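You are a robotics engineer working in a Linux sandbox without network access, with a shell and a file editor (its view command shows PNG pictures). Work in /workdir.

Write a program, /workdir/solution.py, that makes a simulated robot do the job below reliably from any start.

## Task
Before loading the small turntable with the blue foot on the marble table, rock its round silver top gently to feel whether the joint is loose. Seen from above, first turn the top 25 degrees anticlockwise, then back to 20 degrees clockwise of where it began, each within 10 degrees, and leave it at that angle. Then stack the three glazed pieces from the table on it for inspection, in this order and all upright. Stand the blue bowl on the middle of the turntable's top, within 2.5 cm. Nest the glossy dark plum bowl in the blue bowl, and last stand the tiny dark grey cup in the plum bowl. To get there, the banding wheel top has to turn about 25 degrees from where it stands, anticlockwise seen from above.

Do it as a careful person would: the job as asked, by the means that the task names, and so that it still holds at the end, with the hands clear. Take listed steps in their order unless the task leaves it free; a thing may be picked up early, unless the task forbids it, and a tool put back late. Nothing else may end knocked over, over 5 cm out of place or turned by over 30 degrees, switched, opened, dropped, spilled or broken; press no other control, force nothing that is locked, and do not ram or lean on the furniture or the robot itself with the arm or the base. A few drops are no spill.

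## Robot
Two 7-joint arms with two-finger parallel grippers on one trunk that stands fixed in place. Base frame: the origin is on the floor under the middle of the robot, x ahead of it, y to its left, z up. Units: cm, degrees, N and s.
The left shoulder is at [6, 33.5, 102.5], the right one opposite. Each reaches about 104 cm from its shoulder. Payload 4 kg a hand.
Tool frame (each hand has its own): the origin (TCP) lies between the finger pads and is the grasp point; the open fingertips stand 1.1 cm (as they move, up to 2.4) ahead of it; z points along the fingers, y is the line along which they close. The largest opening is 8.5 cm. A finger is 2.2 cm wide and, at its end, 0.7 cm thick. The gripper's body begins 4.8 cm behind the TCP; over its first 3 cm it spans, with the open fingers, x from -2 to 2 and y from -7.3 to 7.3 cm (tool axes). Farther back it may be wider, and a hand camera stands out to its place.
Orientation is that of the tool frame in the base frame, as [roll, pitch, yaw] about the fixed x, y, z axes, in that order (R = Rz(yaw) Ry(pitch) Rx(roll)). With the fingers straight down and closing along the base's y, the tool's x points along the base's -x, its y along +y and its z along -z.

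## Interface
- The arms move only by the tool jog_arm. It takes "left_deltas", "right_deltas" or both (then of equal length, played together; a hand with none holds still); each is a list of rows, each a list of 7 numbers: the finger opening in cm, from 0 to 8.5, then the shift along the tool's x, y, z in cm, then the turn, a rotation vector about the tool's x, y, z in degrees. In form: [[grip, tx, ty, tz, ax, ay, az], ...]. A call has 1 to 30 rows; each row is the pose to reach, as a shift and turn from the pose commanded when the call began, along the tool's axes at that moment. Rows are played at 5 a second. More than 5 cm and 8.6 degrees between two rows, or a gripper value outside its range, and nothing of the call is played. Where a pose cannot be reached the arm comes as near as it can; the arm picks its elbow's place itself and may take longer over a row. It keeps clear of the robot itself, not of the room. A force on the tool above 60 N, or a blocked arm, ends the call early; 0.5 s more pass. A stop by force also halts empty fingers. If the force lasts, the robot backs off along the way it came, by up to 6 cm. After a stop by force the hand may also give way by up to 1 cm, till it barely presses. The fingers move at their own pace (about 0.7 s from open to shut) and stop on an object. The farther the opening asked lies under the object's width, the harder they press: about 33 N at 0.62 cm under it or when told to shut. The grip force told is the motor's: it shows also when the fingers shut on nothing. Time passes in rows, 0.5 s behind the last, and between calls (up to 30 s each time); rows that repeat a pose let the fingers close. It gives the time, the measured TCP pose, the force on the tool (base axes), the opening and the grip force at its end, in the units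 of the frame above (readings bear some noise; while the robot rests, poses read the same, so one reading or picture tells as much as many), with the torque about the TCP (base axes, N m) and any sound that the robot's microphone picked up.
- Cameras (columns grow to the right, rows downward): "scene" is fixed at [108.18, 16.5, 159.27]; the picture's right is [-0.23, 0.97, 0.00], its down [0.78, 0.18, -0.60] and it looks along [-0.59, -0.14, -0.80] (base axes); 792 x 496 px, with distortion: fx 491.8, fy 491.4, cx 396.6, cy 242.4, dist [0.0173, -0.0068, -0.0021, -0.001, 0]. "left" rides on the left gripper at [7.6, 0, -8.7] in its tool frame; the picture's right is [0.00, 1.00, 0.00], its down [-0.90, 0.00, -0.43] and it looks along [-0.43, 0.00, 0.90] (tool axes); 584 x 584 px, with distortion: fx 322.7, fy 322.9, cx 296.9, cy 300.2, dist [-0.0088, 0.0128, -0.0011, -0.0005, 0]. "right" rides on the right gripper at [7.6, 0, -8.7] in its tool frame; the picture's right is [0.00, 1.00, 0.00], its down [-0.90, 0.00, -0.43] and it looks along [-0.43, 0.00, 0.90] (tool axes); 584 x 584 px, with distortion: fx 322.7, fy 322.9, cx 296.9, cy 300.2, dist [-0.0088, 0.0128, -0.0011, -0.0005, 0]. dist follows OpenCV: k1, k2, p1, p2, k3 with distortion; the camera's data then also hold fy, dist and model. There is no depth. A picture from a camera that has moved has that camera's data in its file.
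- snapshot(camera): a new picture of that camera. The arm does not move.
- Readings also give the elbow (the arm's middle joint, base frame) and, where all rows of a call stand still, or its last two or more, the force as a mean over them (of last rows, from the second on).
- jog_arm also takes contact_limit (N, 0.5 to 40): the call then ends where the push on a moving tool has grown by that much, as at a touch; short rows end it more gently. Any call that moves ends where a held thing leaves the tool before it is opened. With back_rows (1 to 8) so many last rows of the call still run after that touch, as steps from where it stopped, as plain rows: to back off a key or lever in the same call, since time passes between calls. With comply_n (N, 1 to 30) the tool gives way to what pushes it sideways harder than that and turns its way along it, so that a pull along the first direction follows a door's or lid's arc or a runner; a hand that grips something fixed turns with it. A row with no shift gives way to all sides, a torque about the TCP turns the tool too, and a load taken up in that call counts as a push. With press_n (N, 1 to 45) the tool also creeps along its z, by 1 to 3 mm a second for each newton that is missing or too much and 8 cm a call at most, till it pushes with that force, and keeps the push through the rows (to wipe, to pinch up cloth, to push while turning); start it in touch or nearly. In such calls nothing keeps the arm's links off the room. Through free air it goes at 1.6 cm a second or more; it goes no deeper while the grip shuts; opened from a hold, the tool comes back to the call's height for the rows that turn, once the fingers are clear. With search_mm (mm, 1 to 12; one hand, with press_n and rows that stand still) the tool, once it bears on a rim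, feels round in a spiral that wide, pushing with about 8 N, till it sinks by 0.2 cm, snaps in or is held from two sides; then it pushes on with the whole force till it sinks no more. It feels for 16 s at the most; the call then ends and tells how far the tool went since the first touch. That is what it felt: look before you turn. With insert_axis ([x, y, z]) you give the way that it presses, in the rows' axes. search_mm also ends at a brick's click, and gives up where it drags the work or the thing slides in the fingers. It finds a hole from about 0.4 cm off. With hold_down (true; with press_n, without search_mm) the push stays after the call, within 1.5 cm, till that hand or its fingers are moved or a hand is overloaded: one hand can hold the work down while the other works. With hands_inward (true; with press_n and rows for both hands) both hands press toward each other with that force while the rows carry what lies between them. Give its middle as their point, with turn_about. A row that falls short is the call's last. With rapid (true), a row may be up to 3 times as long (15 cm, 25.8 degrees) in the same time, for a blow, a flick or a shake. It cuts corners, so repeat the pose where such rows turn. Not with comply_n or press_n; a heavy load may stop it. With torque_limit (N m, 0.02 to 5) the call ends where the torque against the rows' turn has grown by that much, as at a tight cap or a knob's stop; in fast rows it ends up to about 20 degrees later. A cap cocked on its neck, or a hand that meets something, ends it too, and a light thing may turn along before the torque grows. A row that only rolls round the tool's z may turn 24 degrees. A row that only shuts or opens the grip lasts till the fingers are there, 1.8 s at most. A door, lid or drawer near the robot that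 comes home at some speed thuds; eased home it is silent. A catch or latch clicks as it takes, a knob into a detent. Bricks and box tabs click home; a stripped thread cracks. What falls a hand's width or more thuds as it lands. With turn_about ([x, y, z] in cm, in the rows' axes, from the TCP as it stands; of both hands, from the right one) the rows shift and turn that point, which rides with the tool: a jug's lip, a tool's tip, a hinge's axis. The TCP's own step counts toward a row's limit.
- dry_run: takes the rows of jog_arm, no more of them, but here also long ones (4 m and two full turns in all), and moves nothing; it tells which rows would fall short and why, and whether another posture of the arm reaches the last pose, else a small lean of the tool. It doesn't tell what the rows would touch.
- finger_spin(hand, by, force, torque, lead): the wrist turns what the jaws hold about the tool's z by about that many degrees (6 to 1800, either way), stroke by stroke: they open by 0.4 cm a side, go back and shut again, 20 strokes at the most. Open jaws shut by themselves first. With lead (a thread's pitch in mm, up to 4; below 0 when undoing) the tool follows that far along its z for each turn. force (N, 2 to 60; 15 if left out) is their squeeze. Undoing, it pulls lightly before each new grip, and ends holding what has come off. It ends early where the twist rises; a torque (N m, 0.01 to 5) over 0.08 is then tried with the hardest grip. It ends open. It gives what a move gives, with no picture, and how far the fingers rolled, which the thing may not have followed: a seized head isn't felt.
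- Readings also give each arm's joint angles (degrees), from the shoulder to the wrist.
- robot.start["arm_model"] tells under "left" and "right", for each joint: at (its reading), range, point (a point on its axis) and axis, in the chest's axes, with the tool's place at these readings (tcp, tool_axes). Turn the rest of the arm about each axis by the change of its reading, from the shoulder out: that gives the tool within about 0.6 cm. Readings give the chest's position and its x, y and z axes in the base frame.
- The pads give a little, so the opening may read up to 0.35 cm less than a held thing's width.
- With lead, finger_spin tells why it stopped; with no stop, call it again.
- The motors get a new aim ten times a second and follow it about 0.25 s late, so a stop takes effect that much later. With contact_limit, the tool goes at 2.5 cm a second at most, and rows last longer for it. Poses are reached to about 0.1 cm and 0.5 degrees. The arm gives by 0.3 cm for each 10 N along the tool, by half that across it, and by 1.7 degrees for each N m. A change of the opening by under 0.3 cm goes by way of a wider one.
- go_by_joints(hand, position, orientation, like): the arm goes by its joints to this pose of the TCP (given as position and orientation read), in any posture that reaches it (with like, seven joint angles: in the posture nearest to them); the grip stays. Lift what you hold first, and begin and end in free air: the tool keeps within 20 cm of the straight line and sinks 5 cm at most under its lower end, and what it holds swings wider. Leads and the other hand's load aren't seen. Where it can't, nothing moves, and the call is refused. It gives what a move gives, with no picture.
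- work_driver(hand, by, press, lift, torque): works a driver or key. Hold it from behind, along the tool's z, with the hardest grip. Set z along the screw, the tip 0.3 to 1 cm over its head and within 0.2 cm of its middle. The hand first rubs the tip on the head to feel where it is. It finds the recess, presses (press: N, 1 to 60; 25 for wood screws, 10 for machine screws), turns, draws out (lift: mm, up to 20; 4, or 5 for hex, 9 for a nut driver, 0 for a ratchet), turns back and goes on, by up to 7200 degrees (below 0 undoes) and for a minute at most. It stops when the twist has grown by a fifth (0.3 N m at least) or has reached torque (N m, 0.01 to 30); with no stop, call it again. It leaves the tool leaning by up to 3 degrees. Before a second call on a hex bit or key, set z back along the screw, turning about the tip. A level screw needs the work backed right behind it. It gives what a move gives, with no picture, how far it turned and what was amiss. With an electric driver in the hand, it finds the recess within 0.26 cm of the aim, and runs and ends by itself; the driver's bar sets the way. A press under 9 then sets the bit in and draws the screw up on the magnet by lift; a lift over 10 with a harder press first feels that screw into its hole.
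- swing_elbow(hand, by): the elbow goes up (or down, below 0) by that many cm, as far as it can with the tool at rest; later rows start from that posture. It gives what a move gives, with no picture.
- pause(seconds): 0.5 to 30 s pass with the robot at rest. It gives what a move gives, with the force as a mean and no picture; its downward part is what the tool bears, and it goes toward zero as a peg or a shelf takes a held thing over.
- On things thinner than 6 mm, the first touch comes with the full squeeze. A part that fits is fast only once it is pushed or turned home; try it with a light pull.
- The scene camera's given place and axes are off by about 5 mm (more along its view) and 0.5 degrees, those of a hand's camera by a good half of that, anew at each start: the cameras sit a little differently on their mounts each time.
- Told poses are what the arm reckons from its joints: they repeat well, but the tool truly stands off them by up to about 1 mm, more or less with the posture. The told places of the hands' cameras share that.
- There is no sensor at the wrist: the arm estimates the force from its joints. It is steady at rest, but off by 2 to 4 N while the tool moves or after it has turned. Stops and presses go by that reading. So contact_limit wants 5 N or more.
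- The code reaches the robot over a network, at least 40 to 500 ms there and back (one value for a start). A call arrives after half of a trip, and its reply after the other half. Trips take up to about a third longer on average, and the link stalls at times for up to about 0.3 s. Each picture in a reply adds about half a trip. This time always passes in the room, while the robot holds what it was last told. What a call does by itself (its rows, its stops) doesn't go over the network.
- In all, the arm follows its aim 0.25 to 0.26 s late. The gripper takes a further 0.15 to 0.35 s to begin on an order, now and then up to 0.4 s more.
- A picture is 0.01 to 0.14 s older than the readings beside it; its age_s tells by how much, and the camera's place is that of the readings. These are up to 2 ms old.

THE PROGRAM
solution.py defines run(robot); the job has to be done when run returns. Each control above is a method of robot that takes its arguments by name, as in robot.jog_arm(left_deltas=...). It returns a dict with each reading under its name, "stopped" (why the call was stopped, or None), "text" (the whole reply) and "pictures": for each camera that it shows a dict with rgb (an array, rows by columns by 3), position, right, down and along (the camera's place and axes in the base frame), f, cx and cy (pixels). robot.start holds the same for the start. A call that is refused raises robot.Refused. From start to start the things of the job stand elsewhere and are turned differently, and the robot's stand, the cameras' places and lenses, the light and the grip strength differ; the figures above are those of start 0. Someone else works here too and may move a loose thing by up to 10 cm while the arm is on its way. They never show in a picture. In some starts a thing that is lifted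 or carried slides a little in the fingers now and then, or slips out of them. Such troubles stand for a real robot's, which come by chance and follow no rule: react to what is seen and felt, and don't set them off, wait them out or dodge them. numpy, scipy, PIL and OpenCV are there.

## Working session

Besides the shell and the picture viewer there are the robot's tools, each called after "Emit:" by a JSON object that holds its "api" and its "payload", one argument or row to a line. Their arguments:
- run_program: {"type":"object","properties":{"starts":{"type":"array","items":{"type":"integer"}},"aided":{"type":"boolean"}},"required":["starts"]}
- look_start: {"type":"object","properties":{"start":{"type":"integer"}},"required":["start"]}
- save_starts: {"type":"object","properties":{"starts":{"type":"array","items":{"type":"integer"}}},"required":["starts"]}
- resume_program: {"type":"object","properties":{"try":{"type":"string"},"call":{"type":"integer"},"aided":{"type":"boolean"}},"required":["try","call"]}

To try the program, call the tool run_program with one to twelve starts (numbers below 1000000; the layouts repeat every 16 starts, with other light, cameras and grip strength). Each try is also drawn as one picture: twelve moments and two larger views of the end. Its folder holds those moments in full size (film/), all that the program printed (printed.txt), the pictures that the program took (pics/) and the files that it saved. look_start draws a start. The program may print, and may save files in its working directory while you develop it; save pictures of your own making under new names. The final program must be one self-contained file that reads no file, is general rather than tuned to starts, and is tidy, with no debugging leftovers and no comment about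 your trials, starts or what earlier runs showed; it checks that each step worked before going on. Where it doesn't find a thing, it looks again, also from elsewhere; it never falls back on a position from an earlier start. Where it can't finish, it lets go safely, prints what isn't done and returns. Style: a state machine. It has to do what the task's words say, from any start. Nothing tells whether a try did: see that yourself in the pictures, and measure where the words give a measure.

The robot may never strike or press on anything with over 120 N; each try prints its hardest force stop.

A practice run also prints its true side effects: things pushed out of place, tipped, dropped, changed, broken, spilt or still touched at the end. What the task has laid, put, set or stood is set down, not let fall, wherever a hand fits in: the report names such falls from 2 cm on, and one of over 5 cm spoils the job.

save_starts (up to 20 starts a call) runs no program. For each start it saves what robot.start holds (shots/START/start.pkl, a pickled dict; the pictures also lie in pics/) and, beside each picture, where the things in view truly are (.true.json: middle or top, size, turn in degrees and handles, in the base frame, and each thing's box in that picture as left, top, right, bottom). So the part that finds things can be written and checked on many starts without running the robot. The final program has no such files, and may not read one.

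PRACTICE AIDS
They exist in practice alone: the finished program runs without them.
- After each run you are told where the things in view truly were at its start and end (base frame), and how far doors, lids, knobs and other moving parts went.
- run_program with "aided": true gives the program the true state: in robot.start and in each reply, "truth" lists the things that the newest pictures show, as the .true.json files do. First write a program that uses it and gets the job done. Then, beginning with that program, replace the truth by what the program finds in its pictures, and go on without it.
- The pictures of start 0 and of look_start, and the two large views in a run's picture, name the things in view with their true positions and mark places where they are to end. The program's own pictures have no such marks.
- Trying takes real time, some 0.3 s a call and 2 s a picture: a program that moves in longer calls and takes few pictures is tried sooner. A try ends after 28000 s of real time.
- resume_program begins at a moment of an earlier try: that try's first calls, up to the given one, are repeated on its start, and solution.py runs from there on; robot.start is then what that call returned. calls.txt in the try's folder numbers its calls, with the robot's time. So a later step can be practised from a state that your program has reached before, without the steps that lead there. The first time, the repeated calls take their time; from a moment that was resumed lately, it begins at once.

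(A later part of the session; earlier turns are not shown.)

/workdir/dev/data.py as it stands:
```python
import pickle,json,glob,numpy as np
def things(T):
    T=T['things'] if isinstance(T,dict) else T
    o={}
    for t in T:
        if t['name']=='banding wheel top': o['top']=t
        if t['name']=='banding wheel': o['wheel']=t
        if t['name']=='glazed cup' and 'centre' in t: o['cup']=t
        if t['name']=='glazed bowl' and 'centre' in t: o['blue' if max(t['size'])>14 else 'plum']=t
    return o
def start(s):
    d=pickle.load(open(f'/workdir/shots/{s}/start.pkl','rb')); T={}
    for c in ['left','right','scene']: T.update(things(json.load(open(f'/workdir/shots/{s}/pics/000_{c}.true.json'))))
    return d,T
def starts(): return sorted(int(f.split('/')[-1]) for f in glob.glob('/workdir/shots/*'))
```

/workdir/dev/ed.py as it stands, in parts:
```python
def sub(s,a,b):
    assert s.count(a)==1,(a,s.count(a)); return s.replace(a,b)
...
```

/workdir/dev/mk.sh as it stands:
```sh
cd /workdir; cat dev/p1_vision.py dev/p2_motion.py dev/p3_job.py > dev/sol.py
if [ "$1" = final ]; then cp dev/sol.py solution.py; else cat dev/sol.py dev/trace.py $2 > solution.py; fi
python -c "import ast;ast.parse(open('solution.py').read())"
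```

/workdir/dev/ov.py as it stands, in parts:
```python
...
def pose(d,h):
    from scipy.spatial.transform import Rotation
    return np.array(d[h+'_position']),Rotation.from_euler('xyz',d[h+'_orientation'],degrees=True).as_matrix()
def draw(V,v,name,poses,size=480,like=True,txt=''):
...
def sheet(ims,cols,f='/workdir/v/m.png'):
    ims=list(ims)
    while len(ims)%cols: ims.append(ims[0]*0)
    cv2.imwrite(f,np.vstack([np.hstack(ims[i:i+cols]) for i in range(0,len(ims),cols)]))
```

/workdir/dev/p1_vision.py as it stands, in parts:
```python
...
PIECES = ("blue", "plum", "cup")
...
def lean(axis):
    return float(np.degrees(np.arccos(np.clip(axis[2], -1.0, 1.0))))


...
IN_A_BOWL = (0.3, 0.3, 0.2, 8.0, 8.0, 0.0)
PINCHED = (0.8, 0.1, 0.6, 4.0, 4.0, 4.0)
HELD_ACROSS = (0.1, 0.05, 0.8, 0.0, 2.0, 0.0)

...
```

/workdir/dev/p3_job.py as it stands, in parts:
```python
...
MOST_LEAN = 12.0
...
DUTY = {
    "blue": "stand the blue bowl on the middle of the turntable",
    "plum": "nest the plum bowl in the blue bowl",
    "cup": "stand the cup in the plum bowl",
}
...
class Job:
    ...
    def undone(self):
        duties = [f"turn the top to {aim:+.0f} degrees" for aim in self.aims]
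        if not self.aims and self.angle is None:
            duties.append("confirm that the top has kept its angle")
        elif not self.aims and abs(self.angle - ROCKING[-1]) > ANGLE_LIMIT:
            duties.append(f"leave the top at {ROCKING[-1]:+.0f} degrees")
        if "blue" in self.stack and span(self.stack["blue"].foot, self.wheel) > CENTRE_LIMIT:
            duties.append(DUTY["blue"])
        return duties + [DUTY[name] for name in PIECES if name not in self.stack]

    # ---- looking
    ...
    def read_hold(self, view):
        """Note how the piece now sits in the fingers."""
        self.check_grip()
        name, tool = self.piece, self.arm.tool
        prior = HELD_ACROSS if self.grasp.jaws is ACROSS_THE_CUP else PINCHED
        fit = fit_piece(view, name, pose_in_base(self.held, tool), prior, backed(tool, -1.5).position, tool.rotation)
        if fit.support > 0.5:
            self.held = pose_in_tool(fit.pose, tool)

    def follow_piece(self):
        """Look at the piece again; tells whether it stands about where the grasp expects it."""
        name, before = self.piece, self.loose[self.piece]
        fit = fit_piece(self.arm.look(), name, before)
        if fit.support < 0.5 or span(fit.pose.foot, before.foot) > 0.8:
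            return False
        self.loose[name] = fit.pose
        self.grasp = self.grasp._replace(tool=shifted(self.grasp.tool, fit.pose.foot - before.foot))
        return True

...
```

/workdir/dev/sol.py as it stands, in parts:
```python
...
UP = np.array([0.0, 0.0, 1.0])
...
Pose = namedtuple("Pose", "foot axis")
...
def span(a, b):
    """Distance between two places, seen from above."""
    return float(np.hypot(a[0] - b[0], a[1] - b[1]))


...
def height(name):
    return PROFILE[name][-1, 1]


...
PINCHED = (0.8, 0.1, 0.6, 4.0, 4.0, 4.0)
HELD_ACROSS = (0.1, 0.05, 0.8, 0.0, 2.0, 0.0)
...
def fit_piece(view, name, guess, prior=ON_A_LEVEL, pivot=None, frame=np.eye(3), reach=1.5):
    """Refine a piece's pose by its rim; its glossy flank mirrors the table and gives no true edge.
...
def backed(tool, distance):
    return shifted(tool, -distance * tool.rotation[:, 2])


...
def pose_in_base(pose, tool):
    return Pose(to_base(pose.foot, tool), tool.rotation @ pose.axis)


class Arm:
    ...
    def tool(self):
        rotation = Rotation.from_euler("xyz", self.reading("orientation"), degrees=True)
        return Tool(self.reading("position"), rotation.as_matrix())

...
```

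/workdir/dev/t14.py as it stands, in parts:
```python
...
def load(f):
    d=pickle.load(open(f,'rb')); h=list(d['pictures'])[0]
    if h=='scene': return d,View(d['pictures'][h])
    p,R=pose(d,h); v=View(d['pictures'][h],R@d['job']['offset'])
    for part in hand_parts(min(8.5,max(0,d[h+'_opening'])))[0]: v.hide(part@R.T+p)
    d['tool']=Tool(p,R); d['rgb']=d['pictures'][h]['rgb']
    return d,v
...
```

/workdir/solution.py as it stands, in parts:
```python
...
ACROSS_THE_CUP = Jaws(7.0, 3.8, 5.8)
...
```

```bash
cd /workdir && cat dev/trace.py dev/rep.py dev/ed.py dev/t14.py dev/t21.py dev/t19.py dev/t24.py dev/e5.py; ls runs | tail -30
```

```text
# ======== development tracing (not part of the final program)
import pickle as _pk, time as _time, traceback as _tb
np.set_printoptions(precision=2, suppress=True, linewidth=250)
_LOG = open('log.txt', 'w'); _T = {}; _J = []
def _log(*a): print(*a, file=_LOG, flush=True)
def _things(T):
    T = T['things'] if isinstance(T, dict) else T
    o = {}
    for t in T:
        if t['name'] == 'banding wheel top': o['top'] = t
        if t['name'] == 'banding wheel': o['wheel'] = t
        if t['name'] == 'glazed cup' and 'centre' in t: o['cup'] = t
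        if t['name'] == 'glazed bowl' and 'centre' in t: o['blue' if max(t['size']) > 14 else 'plum'] = t
    return o
class _Spy:
    def __init__(s, r): s.r = r; s.start = r.start; s.Refused = r.Refused; s.n = 0; s.last = dict(r.start); s.seen = {}
    def __getattr__(s, c):
        def f(**k):
            s.n += 1
            rep = getattr(s.r, c)(**k); s.last.update(rep); l = s.last
            if rep.get('truth'): _T.update(_things(rep['truth']))
            h = 'left' if 'left_deltas' in k or k.get('camera') == 'left' or k.get('hand') == 'left' else 'right'
            o = f"  {s.n} {c[:4]} {k.get('camera', h)[0]} t={l['time_s']}"
            if c != 'snapshot':
                o += f" P={l[h+'_position']} o={l[h+'_opening']} F={l[h+'_contact_force']} J6,7={l[h+'_joint angles'][5:]}"
            for n, t in _T.items():
                v = t.get('now') if n == 'top' else (t['centre'], t.get('yaw'), t.get('tilt'))
                if s.seen.get(n) != v: o += f" {n}={v}"
                s.seen[n] = v
            _log(o.replace(', ', ','), (rep.get('stopped') or '')[:90])
            if c == 'snapshot':
                j = _J[0]
                _pk.dump({**l, 'pictures': {k['camera']: rep['pictures'][k['camera']]}, 'T': dict(_T), 'job': dict(wheel=j.wheel, piece=j.piece, held=j.held and tuple(j.held), offset=j.arm.camera_offset,
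                    stack={a: tuple(b) for a, b in j.stack.items()}, loose={a: tuple(b) for a, b in j.loose.items()})}, open(f"snap{s.n:03d}_{k['camera']}_{_J[1]}-{j.piece}.pkl", 'wb'))
            return rep
        return f
def _err(n, p):
    c = p.foot + p.axis * height(n) / 2
    return f"{n}@{c} lean {lean(p.axis):.1f}" + (f" err {c - _T[n]['centre']} true {_T[n]['tilt']}" if n in _T else '')
def _wrap(name, after):
    g = getattr(Job, name)
    def f(self, *a):
        if name.upper() in State.__members__: _J[1] = name.replace('_', ''); _log(name.upper(), self.piece)
        try: r = g(self, *a)
        except Exception as e:
            if name.upper() in State.__members__: _log('!! SNAG', name, repr(e))
            raise
        if after: _log('    >', name, after(self, r))
        return r
    setattr(Job, name, f)
for _s in State: _wrap(_s.name.lower(), None)
_wrap('read_wheel', lambda j, r: f"{j.wheel} angle {j.angle}" + (f" true {_T['top']['now'] - 90:.1f} " if 'top' in _T else ' ') + ' | '.join(_err(n, p) for n, p in j.stack.items()))
_wrap('read_hold', lambda j, r: f"{j.held.foot} " + _err(j.piece, pose_in_base(j.held, j.arm.tool)))
_wrap('read_seat', lambda j, r: f"{r} {j.seat()}")
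_wrap('follow_piece', lambda j, r: f"{r} " + _err(j.piece, j.loose[j.piece]))
_cg = choose_grasp
def choose_grasp(arms, name, pose, cyl, clutter, z):
    t = _time.process_time(); g = _cg(arms, name, pose, cyl, clutter, z)
    if g:
        pts = to_base(hand_points(g.jaws.ready), g.tool); b, tip = attitude(g.tool.rotation)
        _log(f"    > grasp {g.arm.name} {g.jaws.ready} cam {b:.0f} tip {np.linalg.norm(tip):.0f} inward {bearing(pose.foot - g.tool.position):.0f} roll {g.arm.roll(g.tool):.0f} stretch {np.linalg.norm(g.arm.to_wrist(g.tool)):.1f} fit {g.fit_for_stack} room {clearance(pts, cyl):.1f} risk {clutter.risk(pts):.4f} {_time.process_time() - t:.1f}s", _err(name, pose))
    return g
def run(robot):
    j = Job(_Spy(robot)); _J[:] = [j, '']
    try: j.run()
    except Exception: _log(_tb.format_exc()); raise
    _log('END', j.undone(), {n: (t['centre'], t.get('tilt'), t.get('now')) for n, t in _T.items()})
import sys,re,glob,numpy as np
for r in sorted(sum([glob.glob(f'/workdir/runs/{a}*') for a in sys.argv[1:]],[]),key=lambda s:(s.split('_')[0],int(s.split('start')[1]))):
    L=open(r+'/log.txt').read().split('\n'); st={}; out=[]; state=''; op=8; extra=[]
    for i,l in enumerate(L):
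        if re.match('[A-Z_]+ ',l): state=l.split(); views=0
        if l.startswith('!!') or 'PUT_BACK' in l or 'False' in l and 'follow' in l: extra.append(l.strip()[:110])
        if l.startswith('TURN_WHEEL') and 'blue' not in l: extra.append(l)
        if 'read_wheel' in l:
            views+=1
            if views>1: extra.append(f'view{views}-{state[1]}')
        if '> grasp' in l:
            m=re.search(r'grasp (.)\w+ (\S+) .*tip (\d+).*roll (\S+) stretch (\S+) fit (.)\w+ room (\S+) risk (\S+)',l); out.append(f'\n    {state[1]:4} {m[1]} {m[2]} tip{m[3]} roll{m[4]} str{m[5]} {m[6]} room{m[7]} risk{m[8]}')
        m=re.match(r'  (\d+) (\w+)',l)
        if m:
            prev=dict(st)
            for n,v in re.findall(r' (blue|plum|cup)=(\(.*?\))',l): st[n]=eval(v)
            for v in re.findall(r' top=(\S+)',l): st['top']=float(v)
            o=re.search(r' o=(\S+)',l)
            if o:
                o=float(o[1])
                if state[0]=='SET_DOWN' and o>op+.6:
                    n=state[1]; out.append(f" | #{m[1]} fall {prev[n][0][2]-st[n][0][2]:.1f} tilt {prev[n][2]}>{st[n][2]} off {np.round(np.subtract(prev[n][0],prev['blue'][0])[:2],1)} bluemove {np.round(np.subtract(st['blue'][0],prev['blue'][0])[:2],1)} top {st['top']-prev['top']:+.1f}")
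                op=o
    print(r.split('/')[-1],'top',st['top'],'tilts',[st[n][2] for n in ('blue','plum','cup') if n in st],extra,''.join(out))
def sub(s,a,b):
    assert s.count(a)==1,(a,s.count(a)); return s.replace(a,b)
def between(s,a,b,new):
    i=s.index(a); j=s.index(b,i); return s[:i]+new+s[j:]
from ov import *
from data import *
from sol import *
def load(f):
    d=pickle.load(open(f,'rb')); h=list(d['pictures'])[0]
    if h=='scene': return d,View(d['pictures'][h])
    p,R=pose(d,h); v=View(d['pictures'][h],R@d['job']['offset'])
    for part in hand_parts(min(8.5,max(0,d[h+'_opening'])))[0]: v.hide(part@R.T+p)
    d['tool']=Tool(p,R); d['rgb']=d['pictures'][h]['rgb']
    return d,v
if __name__=='__main__':
  ims=[]
  for r in sys.argv[1:]:
    fs=sorted(glob.glob(f'runs/{r}/snap*inspect*.pkl'))
    for f in fs[1:4]:
        d,v=load(f); W=np.array([*d['T']['top']['centre'][:2],82.4])
        px=v.project(grid(*around(W,9),0.04,82.4)).reshape(451,451,2)
        im=(np.clip(sample(v.rgb,px),0,1)**.6*255).astype(np.uint8)[...,::-1].copy(); cv2.putText(im,str(d['T']['top']['now']),(5,20),0,.6,(0,200,0),2)
        if f==fs[2]: ims.append(cv2.resize(d['rgb'][...,::-1],(451,451)))
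        ims.append(im)
  sheet(ims,4)
from t14 import *
ims=[]
for f in sys.argv[1:]:
    d,v=load(glob.glob('runs/'+f+'*')[0])
    im=cv2.resize((np.clip(v.rgb,0,1)**.6*255)[...,::-1].astype(np.uint8),(450,450)); cv2.putText(im,f,(4,16),0,.5,(0,160,0),2); ims.append(im)
sheet(ims,3 if len(ims) in (3,5,6,9) else 4)
from t14 import *
ims=[]
for f in sys.argv[1:]:
    d,v=load(glob.glob('runs/'+f+'*')[0]); W=np.array([*d['T']['top']['centre'][:2],82.4])
    c=v.project(W+UP*3); r=150; S=1.5; M=np.array([[S,0,-(c[0]-r)*S],[0,S,-(c[1]-r)*S]])
    grey = np.log(v.rgb[..., 0] + 0.1)
    lines = ramp(cv2.morphologyEx(grey, cv2.MORPH_BLACKHAT, np.ones((5, 5), np.uint8)), 0.005, 0.05)
    lines *= cv2.erode(v.rgb.min(axis=2), np.ones((3, 3), np.uint8)) > 0.15
    for im in [(np.clip(v.rgb,0,1)**.6*255)[...,::-1], np.dstack([v.likeness('blue'),np.maximum(lines*.7,v.likeness('cup')),v.likeness('plum')])*255]:
        ims.append(cv2.warpAffine(np.ascontiguousarray(im).astype(np.uint8),M,(450,450)))
sheet(ims,4)
from t14 import *
import sol
np.set_printoptions(precision=2,suppress=True,linewidth=200)
ims=[]
for f in sys.argv[1:]:
    d,v=load(glob.glob('runs/'+f+'*')[0]); T=d['T']; W=np.array([*T['top']['centre'][:2],82.4])
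    st=find_stack(v,W); plum=st['plum']; sp=spot_piece(v,'cup',around(plum.foot,4),floor(plum)[2])
    g=Pose(floor(plum),plum.axis)
    f1=fit_piece(v,'cup',Pose(sp[0],UP),reach=.8) if sp else None; f2=fit_piece(v,'cup',f1.pose if f1 else g,IN_A_BOWL,flank=3)
    print(f,sp,f1 and f1[1:],f2[1:],lean(f2.pose.axis))
    ims.append(draw(sol,v,'cup',[f2.pose],size=280))
sheet(ims,3)
def run(robot):
    j = Job(_Spy(robot)); _J[:] = [j, 'x']; j.arm=arm=j.arms[1]; arm.look()
    j.wheel=W=np.array([55,1,82.4])
    def look():
        arm.grip=8.5; arm.move(j.viewing(W,22.5)); j.stack=find_stack(arm.look(),W); _log(*[_err(n,p) for n,p in j.stack.items()])
    def drag(shift,grip,N):
        spot=j.seat(); arm.grip=grip
        rotation = facing(bearing(spot - arm.shoulder) - arm.side * 125)
        touch = Tool(spot + UP * tip_reach(arm.grip), rotation)
        arm.move(shifted(touch, UP * 9.0)); arm.move(shifted(touch, UP * 1.5), STEADY)
        arm.follow(shifted(touch, -UP * 1.5), CREEP, contact_limit=5)
        _log('drag',shift)
        arm.jog([(*(k*shift)@rotation,0,0,0) for k in [0,0,*np.linspace(0,1,10),1]],press_n=N)
        arm.move(shifted(arm.tool, UP * 0.9), CREEP); arm.move(shifted(arm.tool, UP * 8.0), STEADY)
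    look(); drag(6*flat(j.stack['plum'].axis),1.0,8)
    look(); drag(flat(W-j.stack['blue'].foot),1.0,8)
    look()
007_start2
008_start2
009_start0
009_start11
009_start2
010_start11
011_start1
011_start10
011_start12
011_start13
011_start14
011_start3
011_start4
011_start5
011_start6
011_start7
011_start8
011_start9
012_start15
012_start16
012_start17
012_start18
012_start19
012_start20
012_start21
012_start22
012_start23
012_start24
012_start25
012_start27
```

```bash
cd /workdir && grep -n -B12 -A8 "follow_piece False" runs/012_start25/log.txt | cut -c1-230; ls runs/012_start25/*.pkl | head -20; cat dev/ov.py
```

```text
35-  25 jog_ l t=65.8 P=[39.86,35.87,110.14] o=8.53 F=[-1.5,0.0,-2.9] J6,7=[83.6,137.7] 
36-  26 jog_ r t=69.8 P=[71.07,-28.62,110.02] o=8.53 F=[1.6,-0.7,1.4] J6,7=[89.8,122.7] 
37-  27 snap r t=69.8 
38-APPROACH blue
39-    > grasp right 4.0 cam 77 tip 16 inward -13 roll 72 stretch 55.4 fit True room 11.9 risk 0.0003 0.1s blue@[ 75.41 -31.61  79.15] lean 0.0 err [-0.19  0.09  0.05] true 0
40-  28 jog_ r t=74.3 P=[64.33,-29.31,97.72] o=4.0 F=[2.0,-2.2,3.0] J6,7=[59.2,48.4] 
41-  29 jog_ r t=77.2 P=[67.24,-29.72,87.18] o=4.0 F=[1.2,-1.0,3.9] J6,7=[48.1,43.7] 
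42-  30 snap r t=77.2 
43-    > follow_piece True blue@[ 75.89 -31.61  79.15] lean 0.0 err [0.29 0.09 0.05] true 0
44-PICK_UP blue
45-  31 jog_ r t=81.8 P=[69.2,-30.11,82.34] o=4.0 F=[0.8,-0.2,0.3] J6,7=[44.2,42.7] 
46-  32 snap r t=81.8 
47:    > follow_piece False blue@[ 75.89 -31.61  79.15] lean 0.0 err [0.29 0.09 0.05] true 0
48-  33 jog_ r t=85.4 P=[68.38,-30.03,85.25] o=4.0 F=[0.8,-0.3,-0.8] J6,7=[47.2,42.9] 
49-  34 jog_ r t=87.5 P=[65.07,-29.23,97.1] o=4.0 F=[1.1,-0.1,-1.6] J6,7=[59.3,48.2] 
50-FIND_PIECE blue
51-  35 snap s t=87.5 
52-  36 jog_ r t=92.0 P=[70.98,-28.59,109.87] o=8.53 F=[0.4,1.4,-1.5] J6,7=[90.1,122.5] 
53-  37 snap r t=92.0 
54-APPROACH blue
55-    > grasp right 4.0 cam 76 tip 16 inward -14 roll 70 stretch 55.6 fit True room 11.8 risk 0.0002 0.1s blue@[ 75.53 -31.71  79.15] lean 0.0 err [-0.07 -0.01  0.05] true 0
runs/012_start25/snap003_scene_findwheel-blue.pkl
runs/012_start25/snap005_left_findwheel-blue.pkl
runs/012_start25/snap007_left_inspect-blue.pkl
runs/012_start25/snap015_left_inspect-blue.pkl
runs/012_start25/snap023_left_inspect-blue.pkl
runs/012_start25/snap024_scene_findpiece-blue.pkl
runs/012_start25/snap027_right_findpiece-blue.pkl
runs/012_start25/snap030_right_approach-blue.pkl
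runs/012_start25/snap032_right_pickup-blue.pkl
runs/012_start25/snap035_scene_findpiece-blue.pkl
runs/012_start25/snap037_right_findpiece-blue.pkl
runs/012_start25/snap040_right_approach-blue.pkl
runs/012_start25/snap042_right_pickup-blue.pkl
runs/012_start25/snap045_right_carry-blue.pkl
runs/012_start25/snap049_right_setdown-blue.pkl
runs/012_start25/snap051_right_setdown-blue.pkl
runs/012_start25/snap057_right_inspect-blue.pkl
runs/012_start25/snap058_scene_findpiece-plum.pkl
runs/012_start25/snap060_right_findpiece-plum.pkl
runs/012_start25/snap063_right_approach-plum.pkl
import sys; sys.path.insert(0,'/workdir/dev')
import numpy as np,cv2
def pose(d,h):
    from scipy.spatial.transform import Rotation
    return np.array(d[h+'_position']),Rotation.from_euler('xyz',d[h+'_orientation'],degrees=True).as_matrix()
def draw(V,v,name,poses,size=480,like=True,txt=''):
    u=v.project(V.placed(V.shell(name,72),poses[0])); c=(u.min(0)+u.max(0))/2; r=(u.max(0)-u.min(0)).max()*.68
    S=size/(2*r); M=np.array([[S,0,-(c[0]-r)*S],[0,S,-(c[1]-r)*S]])
    out=[]
    for img in [(np.clip(v.rgb/1.1,0,1)**.6*255).astype(np.uint8)[...,::-1]]+([np.dstack([v.likeness(name)*255,v.likeness(name)*255*v.visible,(1-v.visible)*90+v.likeness(name)*160]).astype(np.uint8)] if like else []):
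        im=cv2.warpAffine(np.ascontiguousarray(img),M,(size,size),flags=cv2.INTER_CUBIC)
        for p,col in zip(poses,[(0,255,0),(0,0,255),(255,255,0)]):
            pts,_=V.outline(v,V.placed(V.shell(name,72),p),90)
            for q in np.vstack([v.project(pts),v.project(V.placed(V.circle(V.PROFILE[name][-1,0],40,V.height(name)),p))]): cv2.circle(im,tuple(int(x) for x in M@[*q,1]),1,col,-1)
        cv2.putText(im,txt,(4,16),0,.5,(0,160,0),2); out.append(im)
    return np.hstack(out)
def sheet(ims,cols,f='/workdir/v/m.png'):
    ims=list(ims)
    while len(ims)%cols: ims.append(ims[0]*0)
    cv2.imwrite(f,np.vstack([np.hstack(ims[i:i+cols]) for i in range(0,len(ims),cols)]))
```

```bash
cd /workdir && sed -n '/^APPROACH cup/,$p' runs/012_start27/log.txt | cut -c1-230
```

```text
APPROACH cup
    > grasp left 2.2 cam -83 tip 0 inward -173 roll 58 stretch 70.0 fit True room 1.2 risk 0.0000 0.2s cup@[66.99  4.19 78.3 ] lean 0.0 err [-0.01 -0.01 -0.  ] true 0
  74 jog_ l t=158.2 P=[66.46,5.58,97.03] o=2.23 F=[0.1,-0.8,-2.7] J6,7=[95.1,52.6] 
  75 jog_ l t=160.7 P=[69.05,4.55,85.95] o=2.23 F=[0.7,-0.6,-0.9] J6,7=[83.6,51.5] 
  76 snap l t=160.7 
    > follow_piece True cup@[67.    4.24 78.3 ] lean 0.0 err [-0.    0.04 -0.  ] true 0
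PICK_UP cup
  77 jog_ l t=164.6 P=[69.06,4.48,81.0] o=2.23 F=[-1.4,-1.7,1.5] J6,7=[78.5,51.1] 
  78 snap l t=164.6 
    > follow_piece True cup@[66.98  4.29 78.3 ] lean 0.0 err [-0.02  0.09 -0.  ] true 0
  79 jog_ l t=166.8 P=[69.08,4.46,81.03] o=0.71 F=[-0.7,-2.9,1.0] J6,7=[78.4,51.5] cup=([67.1,4.2,78.4],-84.0,3) 
  80 jog_ l t=168.8 P=[69.09,4.48,83.1] o=0.71 F=[-1.0,0.2,-1.1] J6,7=[80.9,51.9] cup=([67.1,4.2,80.4],-84.0,3) 
CARRY cup
  81 snap l t=168.8 
    > read_hold [-0.52  2.09  5.1 ] cup@[66.93  4.75 80.31] lean 0.3 err [-0.17  0.55 -0.09] true 3
  82 jog_ l t=172.3 P=[66.15,5.77,97.53] o=0.71 F=[0.4,-0.9,-1.6] J6,7=[95.4,52.4] cup=([64.2,5.5,94.9],-84.0,3) 
  83 jog_ l t=175.9 P=[55.69,-1.25,97.56] o=0.71 F=[0.9,-0.6,-2.1] J6,7=[86.2,93.8] cup=([54.5,0.3,94.9],-144.0,3) 
SET_DOWN cup
  84 snap l t=175.9 cup=([54.4,0.3,94.9],-144.0,3) 
    > read_hold [-0.55  2.08  5.31] cup@[54.88  0.79 94.57] lean 0.4 err [ 0.48  0.49 -0.33] true 3
    > read_seat True [55.01  0.81 83.8 ]
  85 jog_ l t=179.4 P=[55.77,-1.24,92.16] o=0.71 F=[1.1,-1.2,-2.3] J6,7=[78.0,92.3] cup=([54.6,0.3,89.5],-144.0,3) 
  86 snap l t=179.4 
    > read_hold [-0.77  2.07  5.37] cup@[55.17  0.95 89.11] lean 0.4 err [ 0.57  0.65 -0.39] true 3
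  87 jog_ l t=184.9 P=[55.67,-1.36,89.62] o=0.71 F=[-1.2,0.6,2.2] J6,7=[74.6,91.4] cup=([54.5,0.2,87.0],-144.0,3) 
  88 jog_ l t=188.1 P=[55.62,-1.44,88.65] o=0.71 F=[0.2,-0.3,1.5] J6,7=[73.9,90.9] top=68.2 cup=([54.5,0.2,86.1],-144.0,3) 
  89 jog_ l t=190.8 P=[55.63,-1.43,88.48] o=2.23 F=[-0.1,-1.1,-1.4] J6,7=[73.7,90.9] top=68.1 cup=([54.4,0.2,86.0],-144.0,0) 
  90 jog_ l t=193.3 P=[55.59,-1.48,91.45] o=2.23 F=[1.0,-1.6,-2.0] J6,7=[77.9,91.3] 
  91 jog_ l t=194.7 P=[55.58,-1.68,97.01] o=2.23 F=[2.5,-0.7,-0.9] J6,7=[86.1,93.1] 
INSPECT None
  92 jog_ l t=196.2 P=[50.08,-2.47,98.05] o=8.51 F=[1.1,1.2,-1.1] J6,7=[79.2,76.0] 
  93 snap l t=196.2 
    > read_wheel [55.06  0.98 82.4 ] angle -24.0 true -21.9 blue@[55.29  1.   85.55] lean 0.0 err [-0.01 -0.   -0.05] true 0 | plum@[55.1   0.75 86.03] lean 1.3 err [-0.1  -0.15  0.13] true 0 | cup@[54.23  0.22 86.09] lean 2.9 err
FINISH None
  94 jog_ l t=201.6 P=[39.98,35.99,109.95] o=8.51 F=[1.6,-0.7,-1.8] J6,7=[83.3,138.3] 
END [] {'top': ([55.0, 1.0, 81.7], None, 68.1), 'blue': ([55.3, 1.0, 85.6], 0, None), 'plum': ([55.2, 0.9, 85.9], 0, None), 'cup': ([54.4, 0.2, 86.0], 0, None), 'wheel': ([55.0, 1.0, 78.1], 0, None)}
```

```bash
cd /workdir && cat > dev/t26.py <<'E'
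from t14 import *
import sol
np.set_printoptions(precision=2,suppress=True,linewidth=200)
ims=[]
for f in sys.argv[1:]:
    d,v=load(glob.glob('runs/'+f+'*')[0]); T=d['T']; j=d['job']; n=j['piece']
    if j['held']:
        g=pose_in_base(Pose(*j['held']),d['tool']); tool=d['tool']
        fit=fit_piece(v,n,g,PINCHED,backed(tool,-1.5).position,tool.rotation)
    else:
        g=Pose(*j['loose'][n]); fit=fit_piece(v,n,g)
    print(f,fit.support,fit.seen,fit.pose.foot-g.foot)
    ims.append(draw(sol,v,n,[fit.pose,Pose(np.array(T[n]['centre'])-UP*height(n)/2,UP)],size=380))
sheet(ims,2)
E
python dev/t26.py 012_start25/snap030 012_start25/snap032 012_start27/snap081 012_start27/snap086
```

```text
012_start25/snap030 0.7142857142857143 0.7475728155339806 [0.48 0.   0.  ]
012_start25/snap032 0.42 0.49504950495049505 [-0.45  0.08  0.  ]
012_start27/snap081 1.0 0.10144927536231885 [-0.05  0.43 -0.06]
012_start27/snap086 1.0 0.10144927536231885 [ 0.18  0.12 -0.06]
```

View /workdir/v/m.png

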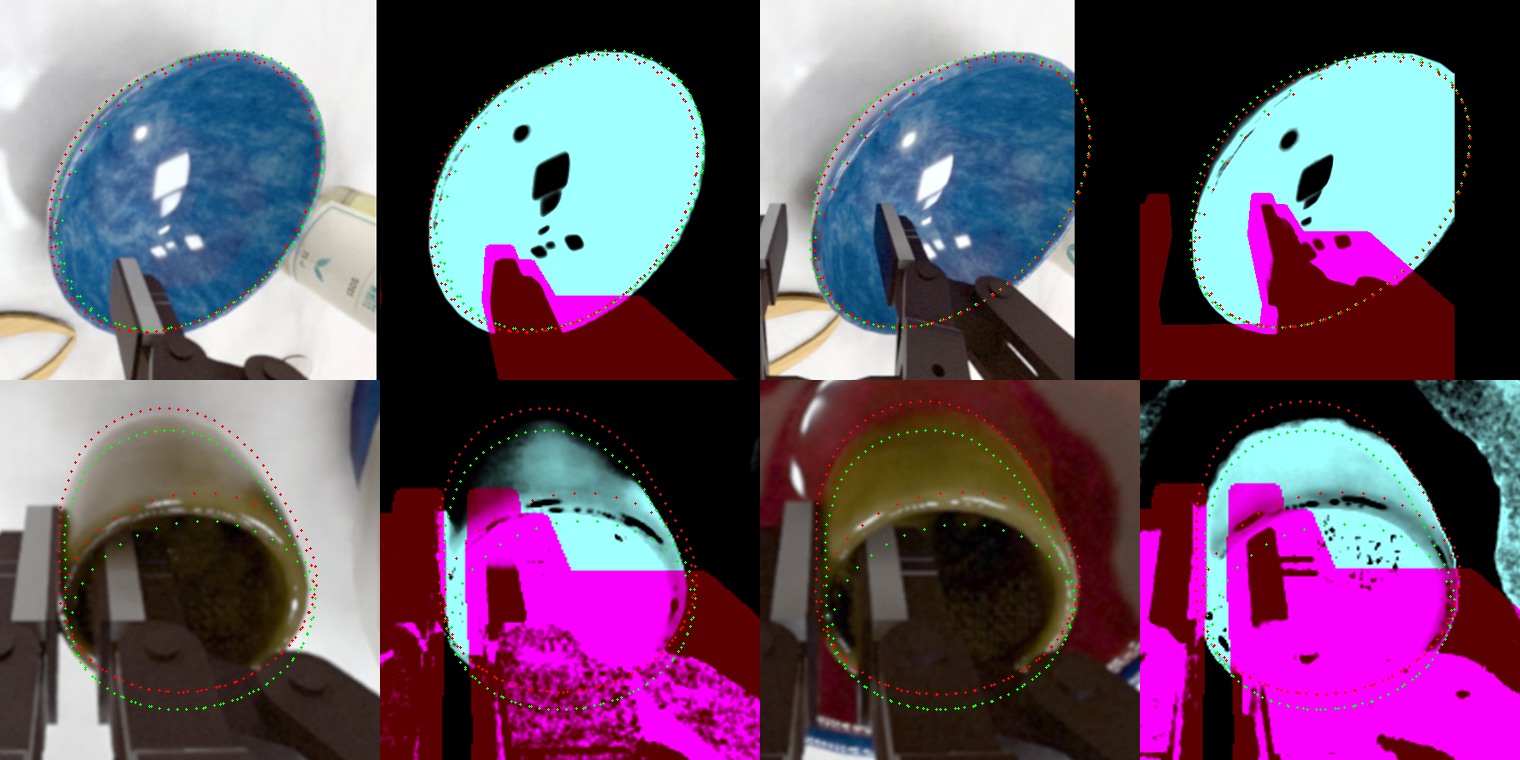

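```bash
cd /workdir && cat > dev/t27.py <<'E'
from t14 import *
import sol,collections
np.set_printoptions(precision=2,suppress=True,linewidth=200)
S=collections.defaultdict(list)
for f in sorted(sum([glob.glob(f'runs/{a}*/snap*.pkl') for a in sys.argv[1:]],[])):
    if not any(k in f for k in ('approach','pickup','carry','setdown')): continue
    d,v=load(f); T=d['T']; j=d['job']; n=j['piece']; h=list(d['pictures'])[0]
    tr=np.array(T[n]['centre'])
    if j['held']:
        g=pose_in_base(Pose(*j['held']),d['tool']); tool=d['tool']; across=n=='cup' and d[h+'_opening']>3
        fit=fit_piece(v,n,g,HELD_ACROSS if across else PINCHED,backed(tool,-1.5).position,tool.rotation)
        k=('held',n,across)
    else:
        g=Pose(*j['loose'][n]); fit=fit_piece(v,n,g); k=(f.split('_')[-1][:6],n,span(g.foot,tr)>.9)
    S[k].append((fit.support,fit.seen,span(fit.pose.foot,g.foot),np.linalg.norm(fit.pose.foot+fit.pose.axis*height(n)/2-tr)))
for k in sorted(S):
    a=np.array(S[k]); print(k,len(a),'support',np.percentile(a[:,0],[0,10,50,100]),'seen',np.percentile(a[:,1],[0,50,100]),'shift',np.percentile(a[:,2],[0,50,100]),'err',np.percentile(a[:,3],[50,90,100]))
E
python dev/t27.py 011 012
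```

```text
('approa', 'blue', False) 27 support [0.71 0.82 1.   1.  ] seen [0.74 0.78 0.87] shift [0.05 0.19 0.48] err [0.19 0.31 0.4 ]
('approa', 'blue', True) 4 support [0.01 0.02 0.05 1.  ] seen [0.38 0.77 0.84] shift [0.12 1.21 5.71] err [6.64 8.14 8.6 ]
('approa', 'cup', False) 26 support [0.46 0.58 0.74 0.88] seen [0.69 1.   1.  ] shift [0.04 0.14 0.54] err [0.14 0.31 0.35]
('approa', 'cup', True) 2 support [0. 0. 0. 0.] seen [1. 1. 1.] shift [0. 0. 0.] err [7.89 8.3  8.41]
('approa', 'plum', False) 24 support [0.77 0.8  0.88 0.98] seen [0.77 0.82 0.85] shift [0.03 0.18 0.45] err [0.22 0.35 0.38]
('approa', 'plum', True) 1 support [0.82 0.82 0.82 0.82] seen [0.93 0.93 0.93] shift [4.8 4.8 4.8] err [0.79 0.79 0.79]
('held', 'blue', False) 74 support [0.92 1.   1.   1.  ] seen [0.2  0.37 0.59] shift [0.01 0.09 1.17] err [0.22 0.31 0.96]
('held', 'cup', False) 3 support [1. 1. 1. 1.] seen [0.1  0.1  0.12] shift [0.04 0.22 0.43] err [0.76 0.92 0.95]
('held', 'cup', True) 69 support [0.53 0.8  0.9  1.  ] seen [0.48 0.61 0.71] shift [0.01 0.03 0.07] err [0.14 0.33 0.48]
('held', 'plum', False) 72 support [0.64 0.75 0.84 0.98] seen [0.47 0.61 0.65] shift [0.   0.1  0.95] err [0.19 0.29 0.38]
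('pickup', 'blue', False) 27 support [0.42 0.9  1.   1.  ] seen [0.31 0.48 0.67] shift [0.   0.06 0.45] err [0.23 0.3  0.58]
('pickup', 'cup', False) 24 support [0.7  0.72 0.82 0.97] seen [0.39 1.   1.  ] shift [0.01 0.05 0.37] err [0.1  0.25 0.43]
('pickup', 'plum', False) 24 support [0.62 0.78 0.83 0.99] seen [0.59 0.72 0.74] shift [0.02 0.05 0.21] err [0.23 0.34 0.38]
```

```bash
cd /workdir/dev && python - <<'E'
from ed import *
s=open('p1_vision.py').read()
s=sub(s,"PINCHED = (0.8","BOWL_IN_HAND = (0.8")
s=sub(s,"HELD_ACROSS = (0.1","CUP_IN_HAND = (0.1")
open('p1_vision.py','w').write(s)
s=open('p3_job.py').read()
s=sub(s,'prior = HELD_ACROSS if self.grasp.jaws is ACROSS_THE_CUP else PINCHED','prior = CUP_IN_HAND if name == "cup" else BOWL_IN_HAND')
s=sub(s,'''        if fit.support > 0.5:
            self.held''','''        if fit.support > 0.5 and fit.seen > 0.15:
            self.held''')
s=sub(s,'if fit.support < 0.5 or span(fit.pose.foot','if fit.support < 0.35 or span(fit.pose.foot')
s=sub(s,'''        return duties + [DUTY[name] for name in PIECES if name not in self.stack]''','''        return duties + [DUTY[name] for name in PIECES
                         if name not in self.stack or lean(self.stack[name].axis) > MOST_LEAN]''')
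open('p3_job.py','w').write(s)
E
cd .. && sed -i 's/HELD_ACROSS/CUP_IN_HAND/; s/PINCHED/BOWL_IN_HAND/' dev/t26.py dev/t27.py && bash dev/mk.sh final && python -m pyflakes solution.py; wc -l solution.py
```

```text
1165 solution.py
python3.13: No module named pyflakes
```

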